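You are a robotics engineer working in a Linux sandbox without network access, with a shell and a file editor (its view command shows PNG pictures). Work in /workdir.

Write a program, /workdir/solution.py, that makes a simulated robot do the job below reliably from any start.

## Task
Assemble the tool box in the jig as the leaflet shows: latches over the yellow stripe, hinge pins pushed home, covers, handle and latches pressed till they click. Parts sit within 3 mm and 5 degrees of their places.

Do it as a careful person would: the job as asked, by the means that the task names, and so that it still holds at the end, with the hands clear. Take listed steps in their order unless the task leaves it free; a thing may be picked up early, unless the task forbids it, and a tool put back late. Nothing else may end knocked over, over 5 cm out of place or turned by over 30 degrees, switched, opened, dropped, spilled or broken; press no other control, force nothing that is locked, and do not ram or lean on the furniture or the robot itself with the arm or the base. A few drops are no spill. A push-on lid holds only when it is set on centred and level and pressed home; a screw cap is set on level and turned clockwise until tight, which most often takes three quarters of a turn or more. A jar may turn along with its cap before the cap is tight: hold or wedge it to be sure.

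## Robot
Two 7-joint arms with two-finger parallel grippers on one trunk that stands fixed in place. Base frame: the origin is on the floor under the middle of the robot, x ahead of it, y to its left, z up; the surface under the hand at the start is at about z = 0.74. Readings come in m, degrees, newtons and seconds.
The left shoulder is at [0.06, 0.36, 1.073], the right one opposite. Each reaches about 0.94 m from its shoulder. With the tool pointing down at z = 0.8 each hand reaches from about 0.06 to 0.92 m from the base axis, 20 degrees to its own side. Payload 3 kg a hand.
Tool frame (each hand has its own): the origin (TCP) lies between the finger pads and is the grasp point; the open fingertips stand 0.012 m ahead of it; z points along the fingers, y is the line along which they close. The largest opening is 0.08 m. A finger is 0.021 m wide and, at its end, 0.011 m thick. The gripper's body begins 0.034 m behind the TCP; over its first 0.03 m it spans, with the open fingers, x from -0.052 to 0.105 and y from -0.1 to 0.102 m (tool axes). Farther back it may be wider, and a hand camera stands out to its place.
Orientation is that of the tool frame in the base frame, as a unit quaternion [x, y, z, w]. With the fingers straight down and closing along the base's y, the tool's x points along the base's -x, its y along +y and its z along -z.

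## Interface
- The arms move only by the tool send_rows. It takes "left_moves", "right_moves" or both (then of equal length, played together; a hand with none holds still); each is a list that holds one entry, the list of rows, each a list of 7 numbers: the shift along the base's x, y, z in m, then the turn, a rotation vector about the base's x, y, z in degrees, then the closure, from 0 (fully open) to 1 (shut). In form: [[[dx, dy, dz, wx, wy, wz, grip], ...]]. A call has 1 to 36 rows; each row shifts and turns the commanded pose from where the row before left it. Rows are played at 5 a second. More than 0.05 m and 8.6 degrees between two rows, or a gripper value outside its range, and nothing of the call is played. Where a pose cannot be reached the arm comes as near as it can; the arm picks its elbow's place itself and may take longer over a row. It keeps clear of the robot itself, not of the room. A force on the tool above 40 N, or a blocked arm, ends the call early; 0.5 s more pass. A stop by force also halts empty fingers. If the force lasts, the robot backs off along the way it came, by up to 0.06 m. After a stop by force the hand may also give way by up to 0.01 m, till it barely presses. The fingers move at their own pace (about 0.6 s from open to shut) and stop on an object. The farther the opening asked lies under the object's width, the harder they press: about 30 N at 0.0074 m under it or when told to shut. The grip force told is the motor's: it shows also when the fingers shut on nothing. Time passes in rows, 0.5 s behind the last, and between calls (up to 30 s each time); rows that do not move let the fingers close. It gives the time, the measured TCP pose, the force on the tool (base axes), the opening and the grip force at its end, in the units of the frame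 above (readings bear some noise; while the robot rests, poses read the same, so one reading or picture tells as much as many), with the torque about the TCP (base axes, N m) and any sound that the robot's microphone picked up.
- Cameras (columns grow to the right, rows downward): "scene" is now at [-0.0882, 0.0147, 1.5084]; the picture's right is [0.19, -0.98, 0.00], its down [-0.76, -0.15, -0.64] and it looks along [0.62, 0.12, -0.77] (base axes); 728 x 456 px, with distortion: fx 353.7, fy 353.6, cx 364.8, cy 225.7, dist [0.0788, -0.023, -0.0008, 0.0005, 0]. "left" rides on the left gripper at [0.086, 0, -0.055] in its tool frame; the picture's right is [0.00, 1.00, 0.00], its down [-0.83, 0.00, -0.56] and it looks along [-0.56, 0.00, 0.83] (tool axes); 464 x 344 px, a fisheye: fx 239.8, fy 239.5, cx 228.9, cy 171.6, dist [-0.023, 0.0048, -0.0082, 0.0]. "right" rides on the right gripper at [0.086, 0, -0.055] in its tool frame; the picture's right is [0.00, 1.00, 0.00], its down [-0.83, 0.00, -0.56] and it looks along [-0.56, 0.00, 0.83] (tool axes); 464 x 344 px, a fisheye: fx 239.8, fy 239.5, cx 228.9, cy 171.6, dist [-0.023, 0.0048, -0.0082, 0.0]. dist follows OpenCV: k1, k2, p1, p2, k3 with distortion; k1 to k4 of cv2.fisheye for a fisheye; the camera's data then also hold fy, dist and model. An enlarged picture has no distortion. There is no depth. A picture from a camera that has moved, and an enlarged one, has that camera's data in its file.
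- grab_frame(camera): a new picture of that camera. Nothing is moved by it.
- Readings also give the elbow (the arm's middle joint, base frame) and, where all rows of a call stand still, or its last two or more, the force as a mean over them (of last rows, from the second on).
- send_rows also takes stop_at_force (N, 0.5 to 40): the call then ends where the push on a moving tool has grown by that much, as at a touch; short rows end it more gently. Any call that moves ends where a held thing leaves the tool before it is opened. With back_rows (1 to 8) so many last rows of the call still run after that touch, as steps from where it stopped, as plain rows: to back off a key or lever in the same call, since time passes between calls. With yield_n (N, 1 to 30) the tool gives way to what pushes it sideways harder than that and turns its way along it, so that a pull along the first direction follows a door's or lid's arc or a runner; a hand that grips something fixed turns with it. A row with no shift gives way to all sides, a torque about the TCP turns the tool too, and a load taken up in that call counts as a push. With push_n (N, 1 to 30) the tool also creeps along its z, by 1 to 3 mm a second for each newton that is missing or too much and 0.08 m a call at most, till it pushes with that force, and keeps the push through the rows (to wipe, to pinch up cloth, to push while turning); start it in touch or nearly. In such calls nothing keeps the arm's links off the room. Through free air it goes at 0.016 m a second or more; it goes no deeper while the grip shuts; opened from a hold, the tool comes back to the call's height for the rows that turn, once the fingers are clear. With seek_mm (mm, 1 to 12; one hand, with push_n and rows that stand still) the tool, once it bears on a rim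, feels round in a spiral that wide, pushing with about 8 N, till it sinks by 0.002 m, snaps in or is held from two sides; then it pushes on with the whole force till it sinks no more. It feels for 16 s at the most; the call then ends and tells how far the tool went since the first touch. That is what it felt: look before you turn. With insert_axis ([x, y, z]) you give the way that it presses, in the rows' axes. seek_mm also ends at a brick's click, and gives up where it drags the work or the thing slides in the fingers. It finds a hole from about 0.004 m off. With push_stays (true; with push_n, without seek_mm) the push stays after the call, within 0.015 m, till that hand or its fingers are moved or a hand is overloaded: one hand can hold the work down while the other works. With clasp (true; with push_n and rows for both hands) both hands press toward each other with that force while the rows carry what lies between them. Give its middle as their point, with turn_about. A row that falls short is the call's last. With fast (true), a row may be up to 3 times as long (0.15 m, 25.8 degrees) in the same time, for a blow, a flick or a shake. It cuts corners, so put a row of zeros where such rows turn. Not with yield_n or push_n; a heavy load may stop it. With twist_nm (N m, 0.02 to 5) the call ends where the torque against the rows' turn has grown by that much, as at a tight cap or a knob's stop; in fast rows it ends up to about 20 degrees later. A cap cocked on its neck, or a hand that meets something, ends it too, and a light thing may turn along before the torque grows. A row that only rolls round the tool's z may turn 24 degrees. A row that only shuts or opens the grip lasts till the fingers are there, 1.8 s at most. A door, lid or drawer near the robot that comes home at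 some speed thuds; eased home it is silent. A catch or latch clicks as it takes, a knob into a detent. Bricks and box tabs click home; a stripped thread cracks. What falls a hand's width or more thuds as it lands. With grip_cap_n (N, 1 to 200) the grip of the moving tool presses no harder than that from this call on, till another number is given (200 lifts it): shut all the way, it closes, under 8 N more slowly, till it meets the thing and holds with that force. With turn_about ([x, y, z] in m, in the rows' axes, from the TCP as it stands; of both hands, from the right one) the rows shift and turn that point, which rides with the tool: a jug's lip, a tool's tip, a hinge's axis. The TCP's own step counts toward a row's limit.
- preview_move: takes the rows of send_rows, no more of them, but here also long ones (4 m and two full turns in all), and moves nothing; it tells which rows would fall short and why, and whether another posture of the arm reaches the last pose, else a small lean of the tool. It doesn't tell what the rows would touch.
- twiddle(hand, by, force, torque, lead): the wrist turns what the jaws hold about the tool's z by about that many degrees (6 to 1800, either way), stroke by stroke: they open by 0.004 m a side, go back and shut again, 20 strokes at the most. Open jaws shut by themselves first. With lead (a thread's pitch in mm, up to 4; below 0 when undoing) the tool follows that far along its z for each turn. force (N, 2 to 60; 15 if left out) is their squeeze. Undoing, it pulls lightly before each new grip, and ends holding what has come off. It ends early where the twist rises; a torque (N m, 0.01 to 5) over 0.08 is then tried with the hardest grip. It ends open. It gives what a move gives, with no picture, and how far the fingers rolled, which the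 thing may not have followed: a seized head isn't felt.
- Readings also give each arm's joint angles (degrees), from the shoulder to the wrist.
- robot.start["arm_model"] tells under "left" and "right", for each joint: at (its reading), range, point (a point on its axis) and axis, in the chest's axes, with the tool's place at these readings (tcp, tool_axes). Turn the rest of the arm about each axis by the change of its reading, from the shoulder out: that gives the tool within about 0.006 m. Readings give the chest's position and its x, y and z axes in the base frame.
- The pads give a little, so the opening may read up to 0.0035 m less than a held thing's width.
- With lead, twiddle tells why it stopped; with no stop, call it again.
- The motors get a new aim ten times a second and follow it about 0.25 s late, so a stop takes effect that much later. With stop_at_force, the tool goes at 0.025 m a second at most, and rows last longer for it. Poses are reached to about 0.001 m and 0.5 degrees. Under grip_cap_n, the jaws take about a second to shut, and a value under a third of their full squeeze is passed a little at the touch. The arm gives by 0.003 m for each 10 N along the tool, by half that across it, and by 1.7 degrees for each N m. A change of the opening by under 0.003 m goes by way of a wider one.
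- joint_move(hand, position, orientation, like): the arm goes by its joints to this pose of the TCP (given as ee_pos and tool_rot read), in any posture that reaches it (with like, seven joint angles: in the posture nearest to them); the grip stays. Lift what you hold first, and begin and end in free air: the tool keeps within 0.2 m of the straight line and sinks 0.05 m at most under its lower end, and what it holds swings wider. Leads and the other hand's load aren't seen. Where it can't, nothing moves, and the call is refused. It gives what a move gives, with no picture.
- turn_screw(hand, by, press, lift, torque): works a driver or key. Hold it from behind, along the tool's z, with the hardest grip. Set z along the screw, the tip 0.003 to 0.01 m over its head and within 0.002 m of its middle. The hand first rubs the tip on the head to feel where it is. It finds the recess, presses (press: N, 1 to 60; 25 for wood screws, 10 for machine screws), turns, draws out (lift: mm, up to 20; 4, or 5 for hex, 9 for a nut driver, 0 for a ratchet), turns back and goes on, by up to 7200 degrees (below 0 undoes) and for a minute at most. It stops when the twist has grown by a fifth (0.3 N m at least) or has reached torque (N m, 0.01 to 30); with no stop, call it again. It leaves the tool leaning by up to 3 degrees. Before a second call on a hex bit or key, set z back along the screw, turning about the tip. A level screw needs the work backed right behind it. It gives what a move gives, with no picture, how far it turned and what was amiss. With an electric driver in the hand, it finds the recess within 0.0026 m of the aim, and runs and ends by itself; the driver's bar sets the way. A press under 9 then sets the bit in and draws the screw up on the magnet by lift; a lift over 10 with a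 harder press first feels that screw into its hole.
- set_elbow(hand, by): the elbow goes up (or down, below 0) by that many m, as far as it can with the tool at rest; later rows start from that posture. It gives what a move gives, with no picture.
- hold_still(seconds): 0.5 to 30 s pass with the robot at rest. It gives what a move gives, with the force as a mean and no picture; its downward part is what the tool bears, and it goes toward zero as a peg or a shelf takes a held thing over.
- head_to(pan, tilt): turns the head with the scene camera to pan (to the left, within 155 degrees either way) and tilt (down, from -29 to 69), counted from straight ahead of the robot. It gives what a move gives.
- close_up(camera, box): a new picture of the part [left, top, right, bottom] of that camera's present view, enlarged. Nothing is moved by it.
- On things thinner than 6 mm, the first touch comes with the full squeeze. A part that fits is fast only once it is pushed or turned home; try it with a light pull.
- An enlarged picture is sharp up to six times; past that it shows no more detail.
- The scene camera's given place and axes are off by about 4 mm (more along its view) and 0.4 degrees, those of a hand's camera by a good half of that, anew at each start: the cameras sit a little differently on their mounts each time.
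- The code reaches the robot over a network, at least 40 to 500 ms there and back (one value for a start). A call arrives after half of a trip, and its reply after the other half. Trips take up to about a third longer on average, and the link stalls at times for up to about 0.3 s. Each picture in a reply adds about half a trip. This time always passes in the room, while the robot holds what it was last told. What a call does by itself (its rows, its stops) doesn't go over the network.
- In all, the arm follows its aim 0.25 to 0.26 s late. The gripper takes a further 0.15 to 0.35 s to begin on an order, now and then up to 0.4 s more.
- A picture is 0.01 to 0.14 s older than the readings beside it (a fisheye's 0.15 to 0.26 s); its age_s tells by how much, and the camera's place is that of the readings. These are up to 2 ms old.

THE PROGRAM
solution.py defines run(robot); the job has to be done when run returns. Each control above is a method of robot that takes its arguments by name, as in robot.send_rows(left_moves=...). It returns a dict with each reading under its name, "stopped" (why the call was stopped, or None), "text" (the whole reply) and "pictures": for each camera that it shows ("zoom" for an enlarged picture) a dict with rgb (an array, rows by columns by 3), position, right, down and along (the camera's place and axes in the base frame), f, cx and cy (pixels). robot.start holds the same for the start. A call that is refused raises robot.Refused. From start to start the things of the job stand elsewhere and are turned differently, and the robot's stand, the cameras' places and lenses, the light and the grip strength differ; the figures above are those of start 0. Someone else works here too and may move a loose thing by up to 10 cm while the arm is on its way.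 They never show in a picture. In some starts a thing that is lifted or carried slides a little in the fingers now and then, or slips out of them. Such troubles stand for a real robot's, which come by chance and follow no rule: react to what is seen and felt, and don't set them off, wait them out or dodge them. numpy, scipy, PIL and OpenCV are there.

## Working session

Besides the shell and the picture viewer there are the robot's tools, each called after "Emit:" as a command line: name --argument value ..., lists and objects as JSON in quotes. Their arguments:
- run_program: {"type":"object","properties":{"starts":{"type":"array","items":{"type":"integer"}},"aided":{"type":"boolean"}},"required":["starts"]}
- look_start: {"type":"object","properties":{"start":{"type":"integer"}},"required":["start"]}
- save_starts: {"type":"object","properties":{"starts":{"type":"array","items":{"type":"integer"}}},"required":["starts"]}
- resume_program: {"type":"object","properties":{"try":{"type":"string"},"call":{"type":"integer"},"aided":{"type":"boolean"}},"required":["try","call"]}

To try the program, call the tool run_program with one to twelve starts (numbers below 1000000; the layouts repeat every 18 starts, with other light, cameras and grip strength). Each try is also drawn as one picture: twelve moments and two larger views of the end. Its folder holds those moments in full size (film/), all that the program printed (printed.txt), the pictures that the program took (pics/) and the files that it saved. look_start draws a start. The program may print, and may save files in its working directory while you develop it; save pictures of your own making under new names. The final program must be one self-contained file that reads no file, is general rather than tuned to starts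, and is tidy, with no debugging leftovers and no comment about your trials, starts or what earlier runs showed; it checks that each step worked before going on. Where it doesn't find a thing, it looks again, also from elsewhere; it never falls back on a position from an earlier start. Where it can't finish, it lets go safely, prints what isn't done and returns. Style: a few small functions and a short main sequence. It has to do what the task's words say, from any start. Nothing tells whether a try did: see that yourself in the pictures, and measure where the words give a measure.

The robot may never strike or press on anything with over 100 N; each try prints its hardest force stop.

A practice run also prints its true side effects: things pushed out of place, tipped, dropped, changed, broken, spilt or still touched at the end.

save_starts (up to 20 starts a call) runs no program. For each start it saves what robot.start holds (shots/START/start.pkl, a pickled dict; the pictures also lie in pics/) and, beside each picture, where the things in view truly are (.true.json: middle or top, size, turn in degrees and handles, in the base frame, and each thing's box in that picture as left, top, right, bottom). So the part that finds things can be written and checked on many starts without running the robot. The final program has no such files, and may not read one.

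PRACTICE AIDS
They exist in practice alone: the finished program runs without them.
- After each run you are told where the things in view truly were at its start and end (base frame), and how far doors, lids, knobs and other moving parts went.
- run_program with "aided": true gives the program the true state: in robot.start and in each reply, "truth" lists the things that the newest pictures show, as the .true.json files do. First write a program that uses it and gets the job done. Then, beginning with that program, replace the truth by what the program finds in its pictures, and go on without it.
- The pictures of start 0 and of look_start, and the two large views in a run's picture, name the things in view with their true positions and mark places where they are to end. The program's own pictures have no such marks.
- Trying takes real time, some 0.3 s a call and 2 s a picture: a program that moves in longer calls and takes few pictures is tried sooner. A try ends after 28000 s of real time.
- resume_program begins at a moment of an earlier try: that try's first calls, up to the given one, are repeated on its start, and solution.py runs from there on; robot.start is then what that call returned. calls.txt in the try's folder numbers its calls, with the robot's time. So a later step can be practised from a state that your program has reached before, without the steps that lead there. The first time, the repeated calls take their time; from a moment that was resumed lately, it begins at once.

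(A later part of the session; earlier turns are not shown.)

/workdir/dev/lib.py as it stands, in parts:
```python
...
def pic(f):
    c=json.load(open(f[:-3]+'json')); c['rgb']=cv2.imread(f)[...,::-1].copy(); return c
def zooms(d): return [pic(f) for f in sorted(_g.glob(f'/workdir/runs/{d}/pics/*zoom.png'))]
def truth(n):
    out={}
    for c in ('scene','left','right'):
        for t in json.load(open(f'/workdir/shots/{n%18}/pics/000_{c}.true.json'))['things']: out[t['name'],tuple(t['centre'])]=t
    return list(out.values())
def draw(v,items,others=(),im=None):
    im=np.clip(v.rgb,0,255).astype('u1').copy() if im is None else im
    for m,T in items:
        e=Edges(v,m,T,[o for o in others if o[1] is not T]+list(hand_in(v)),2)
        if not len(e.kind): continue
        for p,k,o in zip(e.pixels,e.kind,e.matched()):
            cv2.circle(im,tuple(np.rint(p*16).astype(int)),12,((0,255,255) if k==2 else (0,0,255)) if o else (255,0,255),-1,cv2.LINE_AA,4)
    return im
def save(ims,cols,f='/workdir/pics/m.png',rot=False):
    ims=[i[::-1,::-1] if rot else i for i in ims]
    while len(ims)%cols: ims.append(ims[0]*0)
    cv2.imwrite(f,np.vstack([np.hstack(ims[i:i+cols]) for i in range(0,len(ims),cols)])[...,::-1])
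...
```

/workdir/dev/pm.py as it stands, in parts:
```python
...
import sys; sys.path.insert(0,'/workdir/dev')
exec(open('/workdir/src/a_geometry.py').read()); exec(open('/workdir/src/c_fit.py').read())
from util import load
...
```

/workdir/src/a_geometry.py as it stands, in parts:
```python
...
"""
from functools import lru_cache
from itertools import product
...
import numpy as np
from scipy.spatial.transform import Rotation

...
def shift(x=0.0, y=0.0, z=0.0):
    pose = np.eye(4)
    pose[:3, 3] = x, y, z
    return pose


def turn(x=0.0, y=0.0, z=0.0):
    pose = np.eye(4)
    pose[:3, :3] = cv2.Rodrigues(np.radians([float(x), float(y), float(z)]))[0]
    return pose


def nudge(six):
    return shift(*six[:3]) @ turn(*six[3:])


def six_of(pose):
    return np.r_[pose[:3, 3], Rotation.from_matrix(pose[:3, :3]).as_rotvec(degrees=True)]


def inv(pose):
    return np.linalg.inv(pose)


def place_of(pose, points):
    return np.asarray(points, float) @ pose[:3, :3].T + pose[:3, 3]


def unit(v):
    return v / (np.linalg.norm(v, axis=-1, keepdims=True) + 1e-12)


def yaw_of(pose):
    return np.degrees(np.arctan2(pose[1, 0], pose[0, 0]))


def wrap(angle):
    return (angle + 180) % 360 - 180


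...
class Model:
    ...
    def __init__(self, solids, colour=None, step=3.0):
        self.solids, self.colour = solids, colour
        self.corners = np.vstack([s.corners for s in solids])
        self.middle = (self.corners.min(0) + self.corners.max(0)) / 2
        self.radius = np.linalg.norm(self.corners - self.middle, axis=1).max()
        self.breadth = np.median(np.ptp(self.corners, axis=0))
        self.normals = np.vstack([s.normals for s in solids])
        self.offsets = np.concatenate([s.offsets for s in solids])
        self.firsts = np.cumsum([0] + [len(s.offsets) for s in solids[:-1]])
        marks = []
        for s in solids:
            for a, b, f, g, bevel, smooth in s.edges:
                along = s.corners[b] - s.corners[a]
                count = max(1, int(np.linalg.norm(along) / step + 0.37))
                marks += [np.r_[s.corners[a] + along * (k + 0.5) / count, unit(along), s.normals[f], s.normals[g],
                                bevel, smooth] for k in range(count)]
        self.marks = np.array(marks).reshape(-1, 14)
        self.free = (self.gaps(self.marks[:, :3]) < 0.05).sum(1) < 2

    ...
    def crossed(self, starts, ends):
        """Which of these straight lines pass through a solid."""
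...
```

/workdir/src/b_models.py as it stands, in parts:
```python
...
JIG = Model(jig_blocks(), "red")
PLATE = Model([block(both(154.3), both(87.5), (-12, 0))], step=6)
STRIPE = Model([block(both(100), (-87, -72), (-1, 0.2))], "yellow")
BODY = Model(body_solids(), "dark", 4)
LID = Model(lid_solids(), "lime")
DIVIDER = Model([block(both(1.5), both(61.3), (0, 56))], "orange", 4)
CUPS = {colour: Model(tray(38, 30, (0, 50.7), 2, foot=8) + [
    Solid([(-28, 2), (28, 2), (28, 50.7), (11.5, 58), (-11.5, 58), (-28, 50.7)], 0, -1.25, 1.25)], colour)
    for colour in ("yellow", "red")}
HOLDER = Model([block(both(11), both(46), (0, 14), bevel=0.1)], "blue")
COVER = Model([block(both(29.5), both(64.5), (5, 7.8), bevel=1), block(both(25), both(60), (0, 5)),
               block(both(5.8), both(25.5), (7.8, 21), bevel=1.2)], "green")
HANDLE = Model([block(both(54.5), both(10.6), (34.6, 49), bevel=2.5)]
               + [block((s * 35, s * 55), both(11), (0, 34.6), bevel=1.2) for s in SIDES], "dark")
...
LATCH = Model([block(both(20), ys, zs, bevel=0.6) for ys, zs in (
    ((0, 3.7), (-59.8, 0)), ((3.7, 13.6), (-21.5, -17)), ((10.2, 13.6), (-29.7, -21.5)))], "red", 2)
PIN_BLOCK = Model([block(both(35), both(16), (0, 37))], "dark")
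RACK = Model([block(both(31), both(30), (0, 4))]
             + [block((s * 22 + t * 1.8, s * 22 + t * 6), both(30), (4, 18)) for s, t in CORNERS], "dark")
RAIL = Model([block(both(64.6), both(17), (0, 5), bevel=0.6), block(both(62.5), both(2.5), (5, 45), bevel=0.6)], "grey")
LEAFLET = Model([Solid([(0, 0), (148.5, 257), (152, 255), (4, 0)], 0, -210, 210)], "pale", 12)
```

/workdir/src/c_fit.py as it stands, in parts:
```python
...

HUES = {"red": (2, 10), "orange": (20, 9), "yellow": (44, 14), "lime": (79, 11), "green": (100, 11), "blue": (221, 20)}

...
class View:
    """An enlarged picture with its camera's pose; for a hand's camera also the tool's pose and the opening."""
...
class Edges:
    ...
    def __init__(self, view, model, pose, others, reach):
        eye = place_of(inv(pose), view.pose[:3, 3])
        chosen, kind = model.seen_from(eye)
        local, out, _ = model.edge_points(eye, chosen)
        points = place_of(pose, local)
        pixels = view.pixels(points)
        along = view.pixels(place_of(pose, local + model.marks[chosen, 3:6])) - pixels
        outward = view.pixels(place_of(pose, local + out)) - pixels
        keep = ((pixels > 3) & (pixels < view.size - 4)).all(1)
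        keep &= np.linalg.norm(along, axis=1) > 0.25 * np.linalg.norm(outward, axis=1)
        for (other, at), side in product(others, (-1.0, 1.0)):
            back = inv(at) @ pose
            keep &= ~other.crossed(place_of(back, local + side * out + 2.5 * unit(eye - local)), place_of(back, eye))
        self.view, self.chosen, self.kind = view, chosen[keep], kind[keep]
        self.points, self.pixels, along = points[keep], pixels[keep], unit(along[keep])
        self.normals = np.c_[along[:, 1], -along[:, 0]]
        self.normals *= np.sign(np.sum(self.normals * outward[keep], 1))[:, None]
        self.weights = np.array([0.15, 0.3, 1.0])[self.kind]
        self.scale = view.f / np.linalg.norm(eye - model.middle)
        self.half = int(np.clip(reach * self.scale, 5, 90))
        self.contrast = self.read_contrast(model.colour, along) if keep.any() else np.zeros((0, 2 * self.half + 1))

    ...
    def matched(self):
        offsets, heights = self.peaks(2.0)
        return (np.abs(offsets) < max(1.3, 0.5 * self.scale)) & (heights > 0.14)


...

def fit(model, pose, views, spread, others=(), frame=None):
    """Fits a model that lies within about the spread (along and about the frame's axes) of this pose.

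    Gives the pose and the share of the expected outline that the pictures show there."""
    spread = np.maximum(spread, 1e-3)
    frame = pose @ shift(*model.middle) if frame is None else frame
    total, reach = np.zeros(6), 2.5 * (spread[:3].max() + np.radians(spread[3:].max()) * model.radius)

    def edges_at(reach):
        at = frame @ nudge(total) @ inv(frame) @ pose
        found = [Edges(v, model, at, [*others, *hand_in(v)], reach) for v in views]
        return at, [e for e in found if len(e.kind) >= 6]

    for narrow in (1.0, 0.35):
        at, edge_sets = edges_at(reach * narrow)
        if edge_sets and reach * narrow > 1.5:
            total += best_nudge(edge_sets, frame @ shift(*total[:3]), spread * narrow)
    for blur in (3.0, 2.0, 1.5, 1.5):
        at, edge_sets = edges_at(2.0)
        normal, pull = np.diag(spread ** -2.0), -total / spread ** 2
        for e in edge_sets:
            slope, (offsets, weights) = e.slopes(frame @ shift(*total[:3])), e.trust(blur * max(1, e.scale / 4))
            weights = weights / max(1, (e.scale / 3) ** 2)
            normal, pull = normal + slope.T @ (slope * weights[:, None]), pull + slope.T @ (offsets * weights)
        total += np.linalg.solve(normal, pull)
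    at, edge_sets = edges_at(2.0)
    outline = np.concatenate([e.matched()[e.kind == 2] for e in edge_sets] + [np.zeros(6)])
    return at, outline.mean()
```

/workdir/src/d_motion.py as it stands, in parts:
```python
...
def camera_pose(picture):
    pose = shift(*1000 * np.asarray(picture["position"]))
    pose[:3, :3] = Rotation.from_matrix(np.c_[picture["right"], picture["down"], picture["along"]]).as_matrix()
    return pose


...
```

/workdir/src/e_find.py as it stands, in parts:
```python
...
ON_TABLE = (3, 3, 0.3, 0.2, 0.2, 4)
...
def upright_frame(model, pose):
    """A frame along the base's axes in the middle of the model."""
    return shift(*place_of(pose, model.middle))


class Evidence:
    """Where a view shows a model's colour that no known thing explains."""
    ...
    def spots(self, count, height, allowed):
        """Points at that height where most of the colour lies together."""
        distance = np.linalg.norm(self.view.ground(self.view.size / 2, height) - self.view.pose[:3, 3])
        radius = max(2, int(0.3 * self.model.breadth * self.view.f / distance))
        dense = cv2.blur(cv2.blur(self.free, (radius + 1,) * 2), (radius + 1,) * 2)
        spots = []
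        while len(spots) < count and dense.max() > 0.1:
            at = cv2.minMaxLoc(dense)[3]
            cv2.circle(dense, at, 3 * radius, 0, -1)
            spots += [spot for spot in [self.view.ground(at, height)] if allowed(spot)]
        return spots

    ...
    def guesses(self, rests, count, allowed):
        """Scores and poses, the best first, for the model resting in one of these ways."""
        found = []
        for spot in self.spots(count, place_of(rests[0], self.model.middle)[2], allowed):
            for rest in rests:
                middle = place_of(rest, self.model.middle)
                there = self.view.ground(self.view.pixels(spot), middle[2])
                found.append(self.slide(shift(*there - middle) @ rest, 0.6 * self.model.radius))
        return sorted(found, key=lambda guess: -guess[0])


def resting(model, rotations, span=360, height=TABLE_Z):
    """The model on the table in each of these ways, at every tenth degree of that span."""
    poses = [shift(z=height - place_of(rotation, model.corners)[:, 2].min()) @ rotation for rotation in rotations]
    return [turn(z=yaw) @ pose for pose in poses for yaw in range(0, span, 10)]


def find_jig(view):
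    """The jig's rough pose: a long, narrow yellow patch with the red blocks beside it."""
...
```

```bash
cd /workdir; sed -i 's/"yellow": (44, 14)/"yellow": (48, 19)/' src/c_fit.py; python /tmp/t.py
```

```text
0 jig [ 9.22 -4.59  0.15] -89.8 0.98 0.5
   leaflet 0.2 [191.61 -15.82] -0.5 0.76 0.2
    body 0.81/0.33 lid 0.86/0.09 ycup 0.82/0.80 ycup 0.80/0.17 rcup 0.73/0.73 rcup 0.73/0.40 cover 0.96/0.90 cover 0.90/0.32 holder 0.81/-0.05 holder 0.81/-0.07 div 0.71/0.71 div 0.68/0.30 pblock 0.59/-0.07 handle 0.83/0.35 latch 0.85/0.69 latch 0.63/0.25 rail 0.69/0.63
1 jig [ 1.29 -3.78  0.28] -89.8 0.92 0.4
   leaflet 0.17 [196.75 -11.5 ] 0.6 0.7 0.1
    body 0.81/0.25 lid 0.87/0.12 ycup 0.93/0.85 ycup 0.85/0.14 rcup 0.82/0.80 rcup 0.80/0.46 cover 0.96/0.89 cover 0.89/0.20 holder 0.80/0.76 holder 0.76/-0.10 div 0.82/0.81 div 0.81/0.23 pblock 0.70/0.62 handle 0.47/0.44 latch 0.94/0.72 latch 0.72/-0.24 rail 0.78/0.56
2 jig [-0.74  3.    0.34] -90.1 0.91 0.4
   leaflet 0.17 [132.78  17.94] -3.7 0.52 0.1
    body 0.90/0.46 lid 0.88/0.13 ycup 0.91/0.88 ycup 0.88/-0.83 rcup 0.81/0.72 rcup 0.72/-0.07 cover 0.95/0.92 cover 0.92/0.32 holder 0.89/-0.39 holder 0.80/-0.40 div 0.66/0.64 div 0.64/0.06 pblock 0.71/0.57 handle 0.74/0.55 latch 0.90/0.90 latch 0.90/-0.47 rail 0.61/0.43
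3 jig [-9.43  2.89 -0.14] -90.1 0.61 0.4
   leaflet 0.23 [167.08  48.11] 2.1 0.84 0.1
    body 0.80/0.30 lid 0.68/0.35 ycup 0.87/0.82 ycup 0.82/0.12 rcup 0.86/0.79 rcup 0.79/-0.24 cover 0.85/0.80 cover 0.80/0.19 holder 0.73/0.71 holder 0.71/-0.38 div 0.70/0.69 div 0.69/0.23 pblock 0.63/0.39 handle 0.56/0.47 latch 0.83/0.81 latch 0.81/0.07 rail 0.78/0.65
4 jig [-9.89 -3.21 -0.41] -90.1 0.95 0.5
   leaflet 0.2 [204.41  -7.97] -3.8 0.91 0.1
    body 0.89/0.27 lid 0.90/0.12 ycup 0.90/0.87 ycup 0.87/0.09 rcup 0.85/0.83 rcup 0.83/-0.25 cover 0.94/0.83 cover 0.83/0.20 holder 0.81/-0.36 holder 0.78/-0.14 div 0.61/0.45 div 0.45/-0.29 pblock 0.60/0.48 handle 0.66/0.54 latch 0.93/0.10 latch 0.10/-0.29 rail 0.75/0.61
5 jig [ 6.27 -0.03  0.15] -89.6 0.97 0.3
   leaflet 0.2 [175.49 -83.31] 5.1 0.72 0.1
    body 0.90/0.35 lid 0.90/0.30 ycup 0.85/0.82 ycup 0.82/0.06 rcup 0.85/0.82 rcup 0.82/-0.27 cover 0.95/0.82 cover 0.82/0.22 holder 0.89/0.77 holder 0.77/-0.06 div 0.77/0.70 div 0.70/0.07 pblock 0.67/0.49 handle 0.51/0.42 latch 0.89/0.64 latch 0.64/-0.38 rail 0.66/0.64
6 jig [-9.25 -1.03 -0.2 ] -89.4 0.66 0.4
   leaflet 0.19 [197.31  12.23] -0.4 0.88 0.1
    body 0.74/0.31 lid 0.83/0.08 ycup 0.79/0.73 ycup 0.73/0.10 rcup 0.71/0.66 rcup 0.66/-0.19 cover 0.82/0.66 cover 0.75/0.26 holder 0.88/0.87 holder 0.87/-0.35 div 0.37/0.26 div 0.26/0.05 pblock 0.61/0.33 handle 0.70/0.66 latch 0.81/0.74 latch 0.74/0.25 rail 0.73/0.34
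7 jig [ 4.43  5.53 -0.  ] -90.0 0.97 0.4
   leaflet 0.17 [202.51 -31.99] 5.8 0.72 0.1
    body 0.87/0.28 lid 0.97/0.17 ycup 0.88/0.88 ycup 0.88/0.05 rcup 0.80/0.76 rcup 0.76/0.11 cover 0.89/0.89 cover 0.89/0.07 holder 0.82/-0.09 holder 0.82/0.02 div 0.88/0.79 div 0.79/0.02 pblock 0.53/0.53 handle 0.45/0.36 latch 0.84/0.82 latch 0.82/0.17 rail 0.69/0.56
8 jig [1.04 3.55 0.19] -89.7 0.95 0.4
   leaflet 0.15 [175.63 -71.9 ] 4.8 0.7 0.1
    body 0.86/0.33 lid 0.90/0.12 ycup 0.90/0.83 ycup 0.83/0.05 rcup 0.80/0.77 rcup 0.77/-0.21 cover 0.92/0.88 cover 0.88/0.25 holder 0.87/0.81 holder 0.81/-0.05 div 0.72/0.65 div 0.65/-0.06 pblock 0.64/0.48 handle 0.56/0.52 latch 0.59/0.08 latch 0.08/-0.22 rail 0.74/0.68
```

View /workdir/pics/m.png

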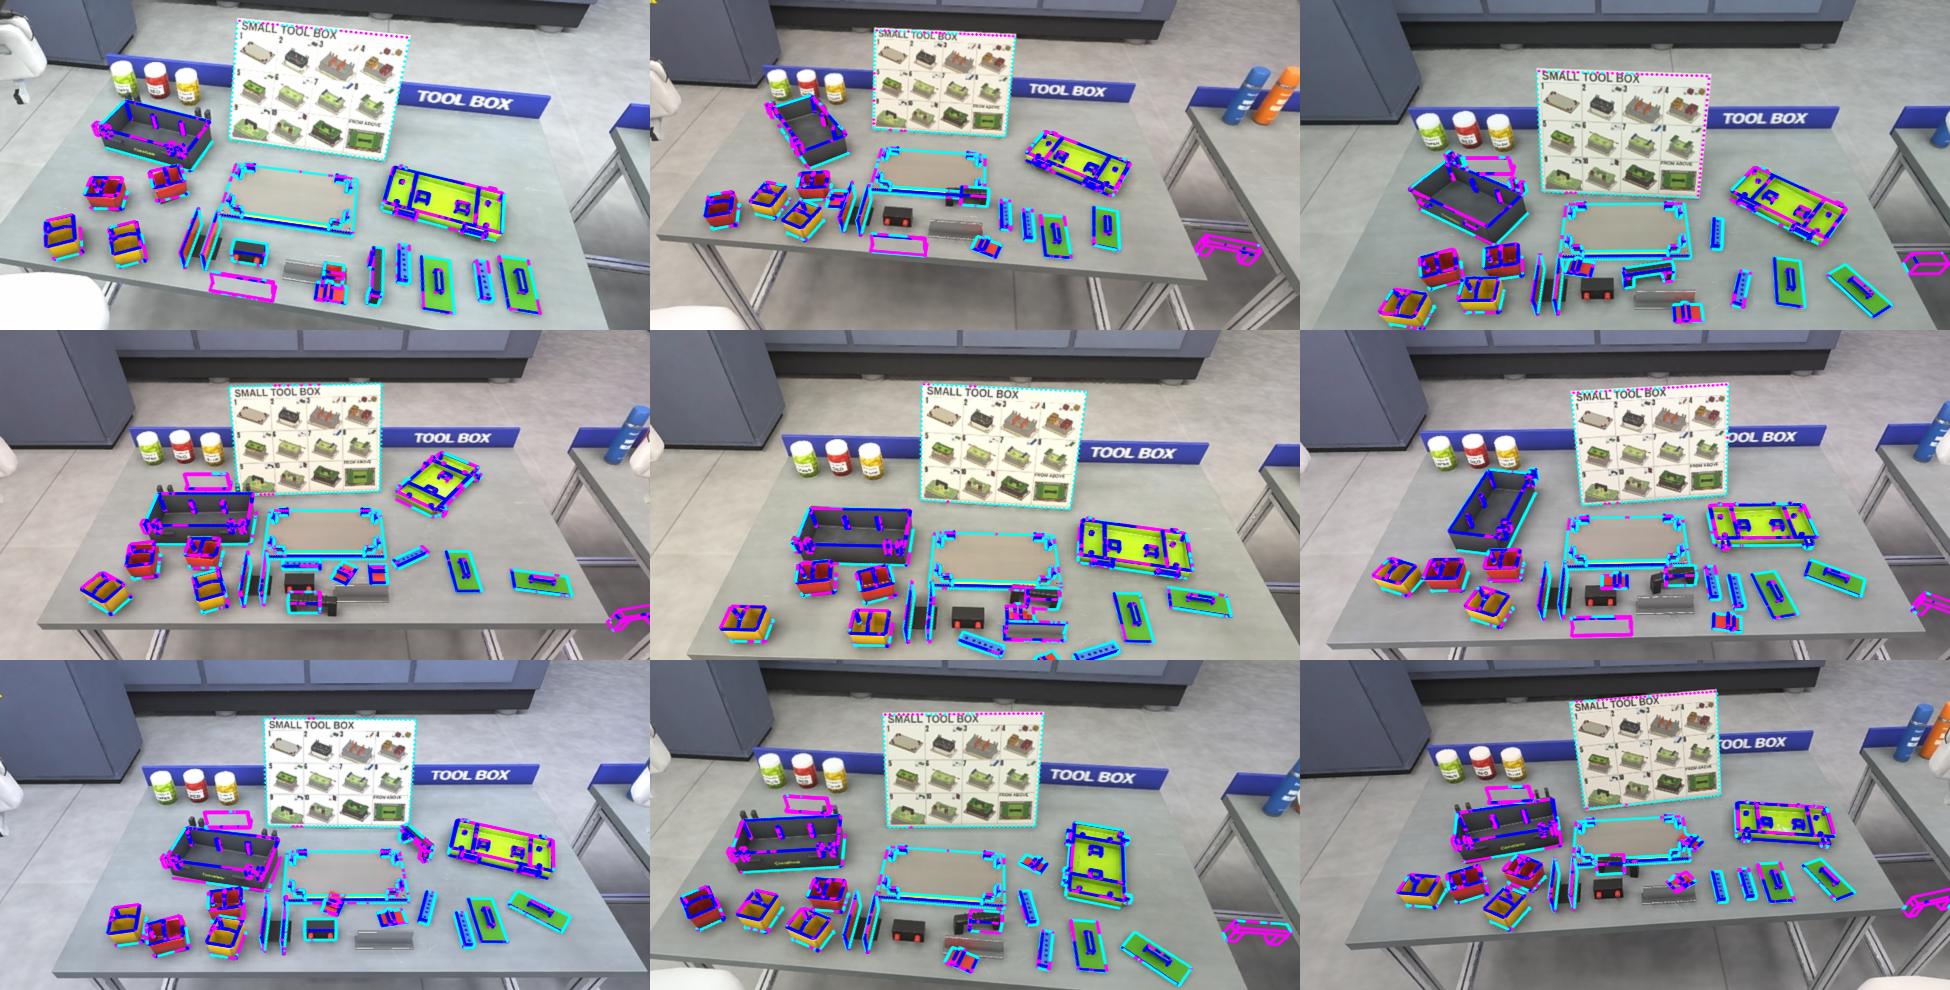

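```bash
cd /workdir
python - <<'EOF'
s=open('src/a_geometry.py').read()
s=s.replace("from functools import lru_cache","from collections import namedtuple\nfrom functools import lru_cache")
s=s.replace("from scipy.spatial.transform","from scipy.optimize import least_squares\nfrom scipy.spatial.transform")
s=s.replace('''        self.free = (self.gaps''','''        self.points = np.vstack([self.corners, self.marks[:, :3]])
        self.free = (self.gaps''')
s=s.replace('''def yaw_of(pose):''','''def apart(pose, other, point=(0, 0, 0)):
    """The distance between two poses at this point, and the angle between them."""
    return (np.linalg.norm(place_of(pose, point) - place_of(other, point)),
            np.linalg.norm(six_of(inv(pose) @ other)[3:]))


def yaw_of(pose):''')
s+='''

def clearance(model, pose, others, most=15.0):
    """The least gap between the model and the others, up to most."""
    for other, at in others:
        relative = inv(at) @ pose
        if np.linalg.norm(place_of(relative, model.middle) - other.middle) < model.radius + other.radius + most:
            for solid, points in ((other, place_of(relative, model.points)), (model, place_of(inv(relative), other.points))):
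                near = (np.abs(points - solid.middle) < solid.half + most).all(1)
                most = solid.gaps(points[near]).min(initial=most)
    return most
'''
s=s.replace("        self.breadth = np.median(np.ptp(self.corners, axis=0))\n","        self.half = np.ptp(self.corners, axis=0) / 2\n")
open('src/a_geometry.py','w').write(s)
s=open('src/e_find.py').read()
s=s.replace("0.3 * self.model.breadth","0.6 * np.median(self.model.half)")
s=s.replace("        return sorted(found, key=lambda guess: -guess[0])","""        return sorted((g for g in found if allowed(place_of(g[1], self.model.middle))), key=lambda g: -g[0])""")
s+='''

def sharpest(views, model, pose):
    """The view that shows the model there largest, of those that show it whole."""
    def worth(view):
        pixels = view.pixels(place_of(pose, model.points))
        return np.mean(((pixels > 0) & (pixels < view.size)).all(1)) ** 4 * view.f
    return max(views, key=worth)


def find(model, rests, views, known, allowed):
    """The best pose for the model in the first view, checked by its edges; None if it isn't there."""
    guesses, tried, best = Evidence(views[0], model, known).guesses(rests, 8, allowed), [], (0.6, None)
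    for score, pose in guesses:
        gaps = [apart(pose, other, model.middle) for other in tried]
        if len(tried) < 6 and score > max(0, guesses[0][0] - 0.3) and all(far > 20 or angle > 35 for far, angle in gaps):
            tried.append(pose)
            view = sharpest(views, model, pose)
            found = fit(model, pose, [view], ON_TABLE, known, upright_frame(model, pose))
            best = max(best, (found.outline + found.inner + 0.3 * score, found.pose), key=lambda pair: pair[0])
    return best[1]
'''
open('src/e_find.py','w').write(s)
s=open('src/c_fit.py').read()
s=s.replace('''def fit(model, pose''','''Fit = namedtuple("Fit", "pose outline inner")


def fit(model, pose''')
s=s.replace("Gives the pose and the share of the expected outline that the pictures show there.","Gives the pose, and the shares of the outline and of the inner edges that the pictures show there.")
i=s.index("    outline = np.concatenate")
s=s[:i]+'''    return Fit(at, *(np.concatenate([e.matched()[(e.kind == 2) == outer] for e in edge_sets] + [np.zeros(4)]).mean()
                     for outer in (True, False)))
'''
s=s.replace('''        for (other, at), side in product(others, (-1.0, 1.0)):
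            back = inv(at) @ pose
            keep &= ~other.crossed(place_of(back, local + side * out + 2.5 * unit(eye - local)), place_of(back, eye))
''','''        for other, at in others:
            back = inv(at) @ pose
            sight, aside = unit(eye - model.middle), place_of(inv(back), other.middle) - model.middle
            for side in (-1, 1) if np.linalg.norm(np.cross(sight, aside)) < model.radius + other.radius else ():
                near = place_of(back, local + side * out + 2.5 * unit(eye - local))
                keep &= ~other.crossed(near, place_of(back, eye))
''')
open('src/c_fit.py','w').write(s)
EOF
cat > /tmp/t.py <<'EOF'
exec(open('/workdir/dev/lib.py').read())
J={0:(615,100),1:(765,100),2:(615,0),3:(715,0),4:(615,-50),5:(665,0),6:(665,-50),7:(615,50),8:(765,0)}
I=[np.eye(4)]
ims=[]
_fit=fit; L=[]
def fit(*a,**k):
    r=_fit(*a,**k); L.append(r); return r
for s in range(9):
    z=zooms(f'009_start{s}'); V=[View(p,camera_pose(p)) for p in z][:4]; v=V[0]
    t=time.time()
    jig=find_jig(v)
    jig=fit(JIG,jig,[V[2]],ON_TABLE,frame=upright_frame(JIG,jig)).pose
    fix=shift(*J[s],752)@turn(z=-90)@inv(jig)
    for w in V: w.pose=fix@w.pose
    jig=fix@jig
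    known=[(JIG,jig),(PLATE,jig),(STRIPE,jig)]
    def allowed(p):
        q=place_of(inv(jig),p); return abs(q[0])<620 and -310<q[1]<300
    T=truth(s); line=''
    al=[shift(z=740)@turn(z=yaw_of(jig))]
    for name,m,rests,n in (('leaf',LEAFLET,[shift(z=2)@al[0]],1),('body',BODY,resting(BODY,I),1),('lid',LID,resting(LID,I),1),('cup',CUPS['yellow'],resting(CUPS['yellow'],I,180),2),('cup',CUPS['red'],resting(CUPS['red'],I,180),2),
          ('cover',COVER,resting(COVER,I,180),2),('holder',HOLDER,resting(HOLDER,I,180),2),('div',DIVIDER,resting(DIVIDER,I,180,744),2),('rack',RACK,al,1),('pblock',PIN_BLOCK,al,1),
          ('handle',HANDLE,resting(HANDLE,I,180),1),('rail',RAIL,al,1),('latch',LATCH,resting(LATCH,[turn(x=90)]),2)):
        for k in range(n):
            L.clear()
            p=find(m,rests,V,known,allowed)
            if p is None: line+=f' {name} NONE'; continue
            known.append((m,p)); c=place_of(p,m.middle)
            sc=sorted((r.outline+r.inner for r in L if apart(r.pose,p,m.middle)[1]>20 or apart(r.pose,p,m.middle)[0]>10),reverse=True)+[0]
            r=[r for r in L if r.pose is p][0]
            tt=[x for x in T if name in x['name'].split()[-1]]
            if tt:
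                x=min(tt,key=lambda x:np.linalg.norm(np.array(x['centre'][:2])*1000-c[:2])); e='%d,%d'%(np.linalg.norm(np.array(x['centre'][:2])*1000-c[:2]),wrap((yaw_of(p)-x['yaw'])*(1 if name in('body','lid','latch') else 2)))
            else: e='%d,%d'%tuple(p[:2,3]-J[s])
            line+=' %s[%s]%.1f+%.1f/%.1f'%(name[:4],e,r.outline,r.inner,sc[0])
    print(s,round(time.time()-t),line)
    ims.append(draw(v,known,known)[0:330])
save([i[:,40:690] for i in ims],3)
EOF
python /tmp/t.py
```

```text
0 28  leaf NONE body[0,0]0.9+0.8/1.5 lid[0,0]0.9+0.8/1.6 cup[2,2]0.6+0.7/1.3 cup[2,4]0.6+0.7/0.7 cup[1,-1]0.9+0.8/1.5 cup[2,-4]0.7+0.8/0.8 cove[0,0]1.0+0.9/1.8 cove[1,0]1.0+0.9/0.0 hold[0,-1]1.0+0.9/1.8 hold[1,0]1.0+0.8/0.0 div[2,0]0.8+0.5/1.2 div[1,0]0.8+0.5/0.0 rack[-177,162]0.8+0.5/0.6 pblo[-185,60]0.9+0.9/0.0 hand[-199,-206]1.0+0.6/0.0 rail[9,379]0.3+0.5/0.5 latc[1,0]0.8+0.7/1.3 latc[10,-1]0.7+0.5/1.0
1 25  leaf NONE body[0,0]0.9+0.8/1.3 lid[2,0]0.9+0.9/1.6 cup[2,0]0.9+0.9/1.7 cup[2,0]0.9+0.7/1.6 cup[2,0]0.9+0.7/1.6 cup[1,2]0.8+0.8/1.1 cove[3,0]1.0+0.9/1.8 cove[1,0]1.0+0.9/0.0 hold[0,0]0.7+0.9/1.5 hold[1,0]0.7+0.9/0.0 div[1,0]0.9+0.6/1.1 div[2,0]0.8+0.3/0.0 rack[-82,-135]0.5+0.3/0.8 pblo[-185,61]0.9+0.9/1.4 hand[-106,-108]0.9+0.8/0.8 rail[-270,152]0.4+0.2/0.5 latc[2,0]0.9+0.8/1.6 latc[0,0]0.8+0.8/1.3
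2 25  leaf NONE body[2,0]1.0+0.7/1.4 lid[0,0]0.9+0.8/1.6 cup[3,-1]0.9+0.8/1.5 cup[2,0]0.7+0.8/1.0 cup[2,0]0.7+0.7/1.4 cup[1,0]0.6+0.8/0.9 cove[1,0]1.0+0.9/1.7 cove[3,0]1.0+0.7/0.0 hold[1,-1]0.9+0.9/1.6 hold[1,0]0.7+0.9/0.0 div[1,0]0.8+0.8/1.5 div[1,0]0.8+0.7/0.0 rack[-177,162]0.7+0.6/0.7 pblo[-185,60]0.9+0.9/1.0 hand[-149,-51]1.0+0.8/0.0 rail[234,104]0.4+0.5/0.7 latc[0,0]0.9+0.8/1.5 latc[2,-1]0.8+0.7/1.1
3 24  leaf NONE body[4,0]0.7+0.7/1.3 lid[8,0]0.9+0.7/1.1 cup[6,0]0.5+0.8/1.3 cup[9,-3]0.4+0.7/0.7 cup[5,1]0.7+0.9/1.4 cup[7,2]0.7+0.8/1.5 cove[4,0]0.8+0.9/1.6 cove[7,2]0.9+0.8/1.2 hold[2,-1]0.9+0.9/1.7 hold[1,0]0.9+0.8/0.0 div[4,0]0.8+0.8/1.5 div[4,0]0.8+0.7/0.0 rack[-175,160]0.6+0.7/0.8 pblo[-246,6]0.4+0.7/1.0 hand[-205,52]0.4+0.4/0.6 rail[-206,-85]0.7+0.7/1.0 latc[1,0]1.0+0.9/1.7 latc[1,0]0.9+0.8/1.6
4 25  leaf NONE body[2,0]1.0+0.8/1.4 lid[9,-179]0.6+0.8/1.3 cup[3,0]0.5+0.8/1.1 cup[2,0]0.3+0.8/1.0 cup[2,0]0.5+0.8/1.2 cup[1,0]0.5+0.7/0.8 cove[2,0]1.0+0.9/1.9 cove[2,0]1.0+0.9/1.9 hold[1,0]0.9+0.9/1.8 hold[2,0]1.0+0.9/0.0 div[1,0]0.9+0.7/1.5 div[0,0]0.8+0.8/0.0 rack[-175,161]0.8+0.6/0.8 pblo[-183,60]0.9+0.9/1.4 hand[-125,-88]0.9+0.8/0.0 rail[-209,-82]0.6+0.8/1.2 latc[2,0]1.0+0.9/1.4 latc[1,0]0.9+0.9/1.3
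5 24  leaf NONE body[0,0]0.9+0.7/1.3 lid[1,0]0.8+0.8/1.5 cup[1,-3]0.9+0.7/1.5 cup[0,0]0.6+0.8/0.9 cup[0,0]0.9+0.8/1.5 cup[1,0]0.7+0.8/1.0 cove[1,0]1.0+0.9/1.6 cove[1,0]1.0+0.7/0.0 hold[0,0]1.0+0.9/1.8 hold[0,0]1.0+0.9/0.0 div[0,0]0.8+0.8/1.6 div[0,0]0.8+0.8/0.0 rack[-177,162]0.7+0.5/0.7 pblo[-185,60]0.9+0.9/0.8 hand[-145,-109]1.0+0.7/0.0 rail[176,-61]0.5+0.5/0.8 latc[0,0]1.0+0.8/1.7 latc[0,0]0.9+0.7/1.3
6 22  leaf NONE body[10,-179]0.8+0.6/1.3 lid[9,1]0.7+0.7/1.4 cup[3,0]0.7+0.8/1.4 cup[7,0]0.4+0.8/1.1 cup[5,1]0.4+0.8/1.1 cup[2,5]0.3+0.7/1.0 cove[5,-1]0.9+0.9/1.5 cove[6,-1]0.9+0.6/0.0 hold[5,-1]0.9+0.9/1.6 hold[4,-1]1.0+0.6/0.0 div[5,0]0.9+0.8/1.6 div[2,0]0.7+0.8/1.1 rack[-175,161]0.6+0.7/0.7 pblo[-183,62]0.6+0.9/0.0 hand[111,-202]0.9+0.6/0.0 rail[-208,-80]0.8+0.6/0.1 latc[3,0]1.0+0.6/1.5 latc[6,1]0.9+0.7/1.2
7 25  leaf NONE body[0,0]0.9+0.7/1.4 lid[0,0]0.9+0.8/1.3 cup[0,1]0.8+0.8/1.6 cup[0,0]0.7+0.9/0.8 cup[0,0]0.8+0.8/1.3 cup[0,3]0.6+0.7/0.8 cove[0,0]1.0+0.9/1.8 cove[0,0]1.0+0.8/0.0 hold[0,0]1.0+0.9/1.6 hold[0,0]0.7+0.9/0.0 div[0,0]0.9+0.8/1.4 div[0,0]0.8+0.6/0.0 rack[-177,162]0.8+0.4/0.7 pblo[-185,59]0.9+0.9/1.0 hand[-151,-92]1.0+0.8/0.0 rail[275,126]0.5+0.2/0.4 latc[2,0]0.9+0.8/1.6 latc[0,0]1.0+0.6/1.3
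8 23  leaf NONE body[0,0]0.9+0.7/1.5 lid[1,0]0.8+0.8/1.4 cup[2,0]0.9+0.7/1.6 cup[0,0]0.8+0.8/1.3 cup[1,0]0.9+0.8/1.5 cup[1,2]0.7+0.7/0.8 cove[0,0]1.0+0.9/1.8 cove[1,1]1.0+0.8/0.0 hold[0,0]0.9+0.9/1.8 hold[0,0]1.0+0.9/0.0 div[1,0]0.8+0.8/1.2 div[1,0]0.8+0.4/0.0 rack[-177,162]0.8+0.6/0.7 pblo[-185,60]0.9+0.9/1.3 hand[-116,38]0.9+0.8/0.7 rail[186,-123]0.4+0.6/0.9 latc[5,-7]0.7+0.6/1.2 latc[185,164]0.3+0.3/0.6
```

```bash
cd /workdir; cat > /tmp/u.py <<'EOF'
exec(open('/workdir/dev/lib.py').read())
J={0:(615,100),1:(765,100),2:(615,0),3:(715,0),4:(615,-50),5:(665,0),6:(665,-50),7:(615,50),8:(765,0)}
M={'body':BODY,'lid':LID,'divider':DIVIDER,'cup':CUPS['red'],'holder':HOLDER,'cover':COVER}
ims=[]
for s in (0,3,4,6,7):
    z=zooms(f'009_start{s}'); V=[View(p,camera_pose(p)) for p in z][:4]
    items=[(JIG,shift(*J[s],752)@turn(z=-90))]
    for t in truth(s):
        n=t['name'].split()[-1]
        if n in M: items.append((M[n],shift(*1000*np.array(t['centre']))@turn(z=t['yaw'])@shift(*-M[n].middle)))
    # fit camera: per item 2D shift
    obs=[]
    for m,T in items:
        v=sharpest(V,m,T); r=fit(m,T,[v],(8,8,.3,.2,.2,1),items and [i for i in items if i[1] is not T],upright_frame(m,T))
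        c=place_of(T,m.middle); obs.append((c,place_of(r.pose,m.middle),r.outline))
    cam=V[0].pose
    def f(q):
        C=cam@nudge(q[:6]); out=[]
        for c,seen,_ in obs:
            a=place_of(inv(C),c); b=place_of(inv(cam),seen); out+=list(1000*(a[:2]/a[2]*(1+q[6]/100)-b[:2]/b[2]))
        return np.r_[out,q[:3]/8,q[6]/2]
    r=least_squares(f,np.zeros(7),loss='soft_l1'); print(s,r.x,'rms',np.std(r.fun).round(2),'outl',np.array([o[2] for o in obs]))
    if s in(4,6):
        for v in V: v.pose=cam@nudge(r.x[:6]); v.f*=1+r.x[6]/100
        ims+=[cv2.resize(draw(V[1],items,items)[60:330,200:640],None,fx=2,fy=2)]
save(ims,2)
EOF
python /tmp/u.py
```

```text
0 [ 0.03  2.   -0.7  -0.22 -0.38  0.48 -0.42] rms 0.47 outl [0.98 0.93 0.92 0.93 0.77 0.47 0.44 0.88 0.67 0.96 0.96 0.97 0.97]
3 [-1.52  1.42 -4.49  0.41  0.18 -0.07 -0.5 ] rms 0.48 outl [0.7  0.73 0.59 0.77 0.81 0.36 0.43 0.72 0.68 0.93 0.82 0.76 0.82]
4 [-2.1   0.61  1.01  0.45 -0.05 -0.18 -0.14] rms 0.39 outl [0.97 0.97 0.49 0.78 0.89 0.61 0.35 0.57 0.53 0.96 0.91 0.97 0.96]
6 [-0.54  0.91 -0.29  0.44 -0.02  0.48 -0.94] rms 0.75 outl [0.62 0.6  0.51 0.75 0.92 0.31 0.64 0.37 0.59 0.92 0.96 0.82 0.95]
7 [ 4.14  2.27  0.23 -0.08  0.05  0.01 -0.41] rms 0.34 outl [0.98 0.94 0.94 0.9  0.78 0.85 0.66 0.61 0.85 0.96 0.68 0.97 0.98]
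```

View /workdir/pics/m.png

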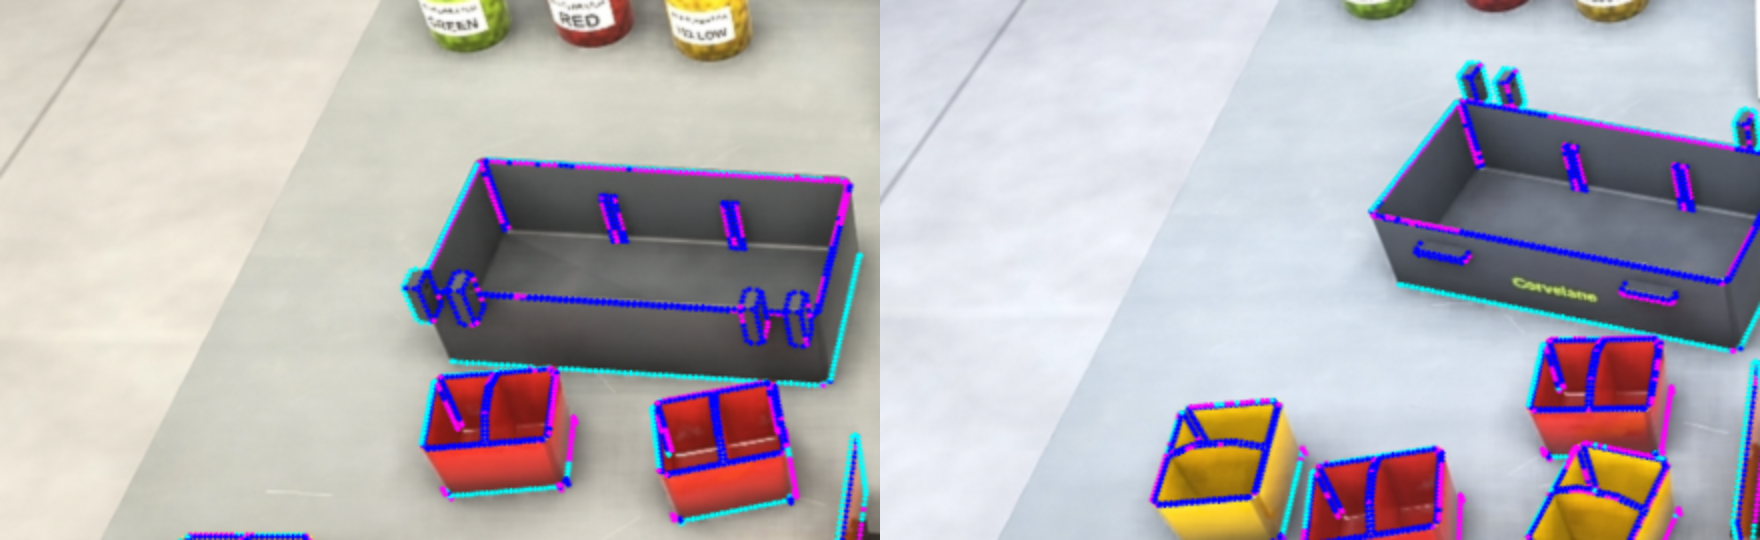

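```bash
cd /workdir; cat > /tmp/v.py <<'EOF'
exec(open('/workdir/dev/lib.py').read())
def hv(n):
    p=pic(f'runs/005_start0/pics/{n:03d}_zoom.png'); T=shift(-1.75,1.4,1.25)@camera_pose(p)@nudge(np.array([1.8,-1.2,-0.2,0,-0.05,-0.2])); return View(p,T)
ims=[]
for n,c,yaw,col in ((38,(584,392),-51,'red'),(43,(584,392),-51,'red'),(49,(397,419),24,'yellow')):
    v=hv(n); m=CUPS[col]; T=shift(*c,740)@turn(z=yaw)
    r=fit(m,T,[v],(1,1,.1,.1,.1,1)); print(six_of(inv(T)@r.pose),r[1:])
    im=draw(v,[(m,r.pose)]); ims.append(cv2.resize(im,None,fx=1.4,fy=1.4))
save(ims,3,rot=True)
EOF
python /tmp/v.py
```

```text
[ 0.07 -0.06  0.01 -0.01 -0.01 -0.37] (np.float64(0.8791208791208791), np.float64(0.6825396825396826))
[ 0.08 -0.46  0.03  0.02  0.02 -0.02] (np.float64(0.8367346938775511), np.float64(0.8486486486486486))
[-0.12 -0.48 -0.01  0.    0.02 -0.16] (np.float64(0.8383838383838383), np.float64(0.711340206185567))
```

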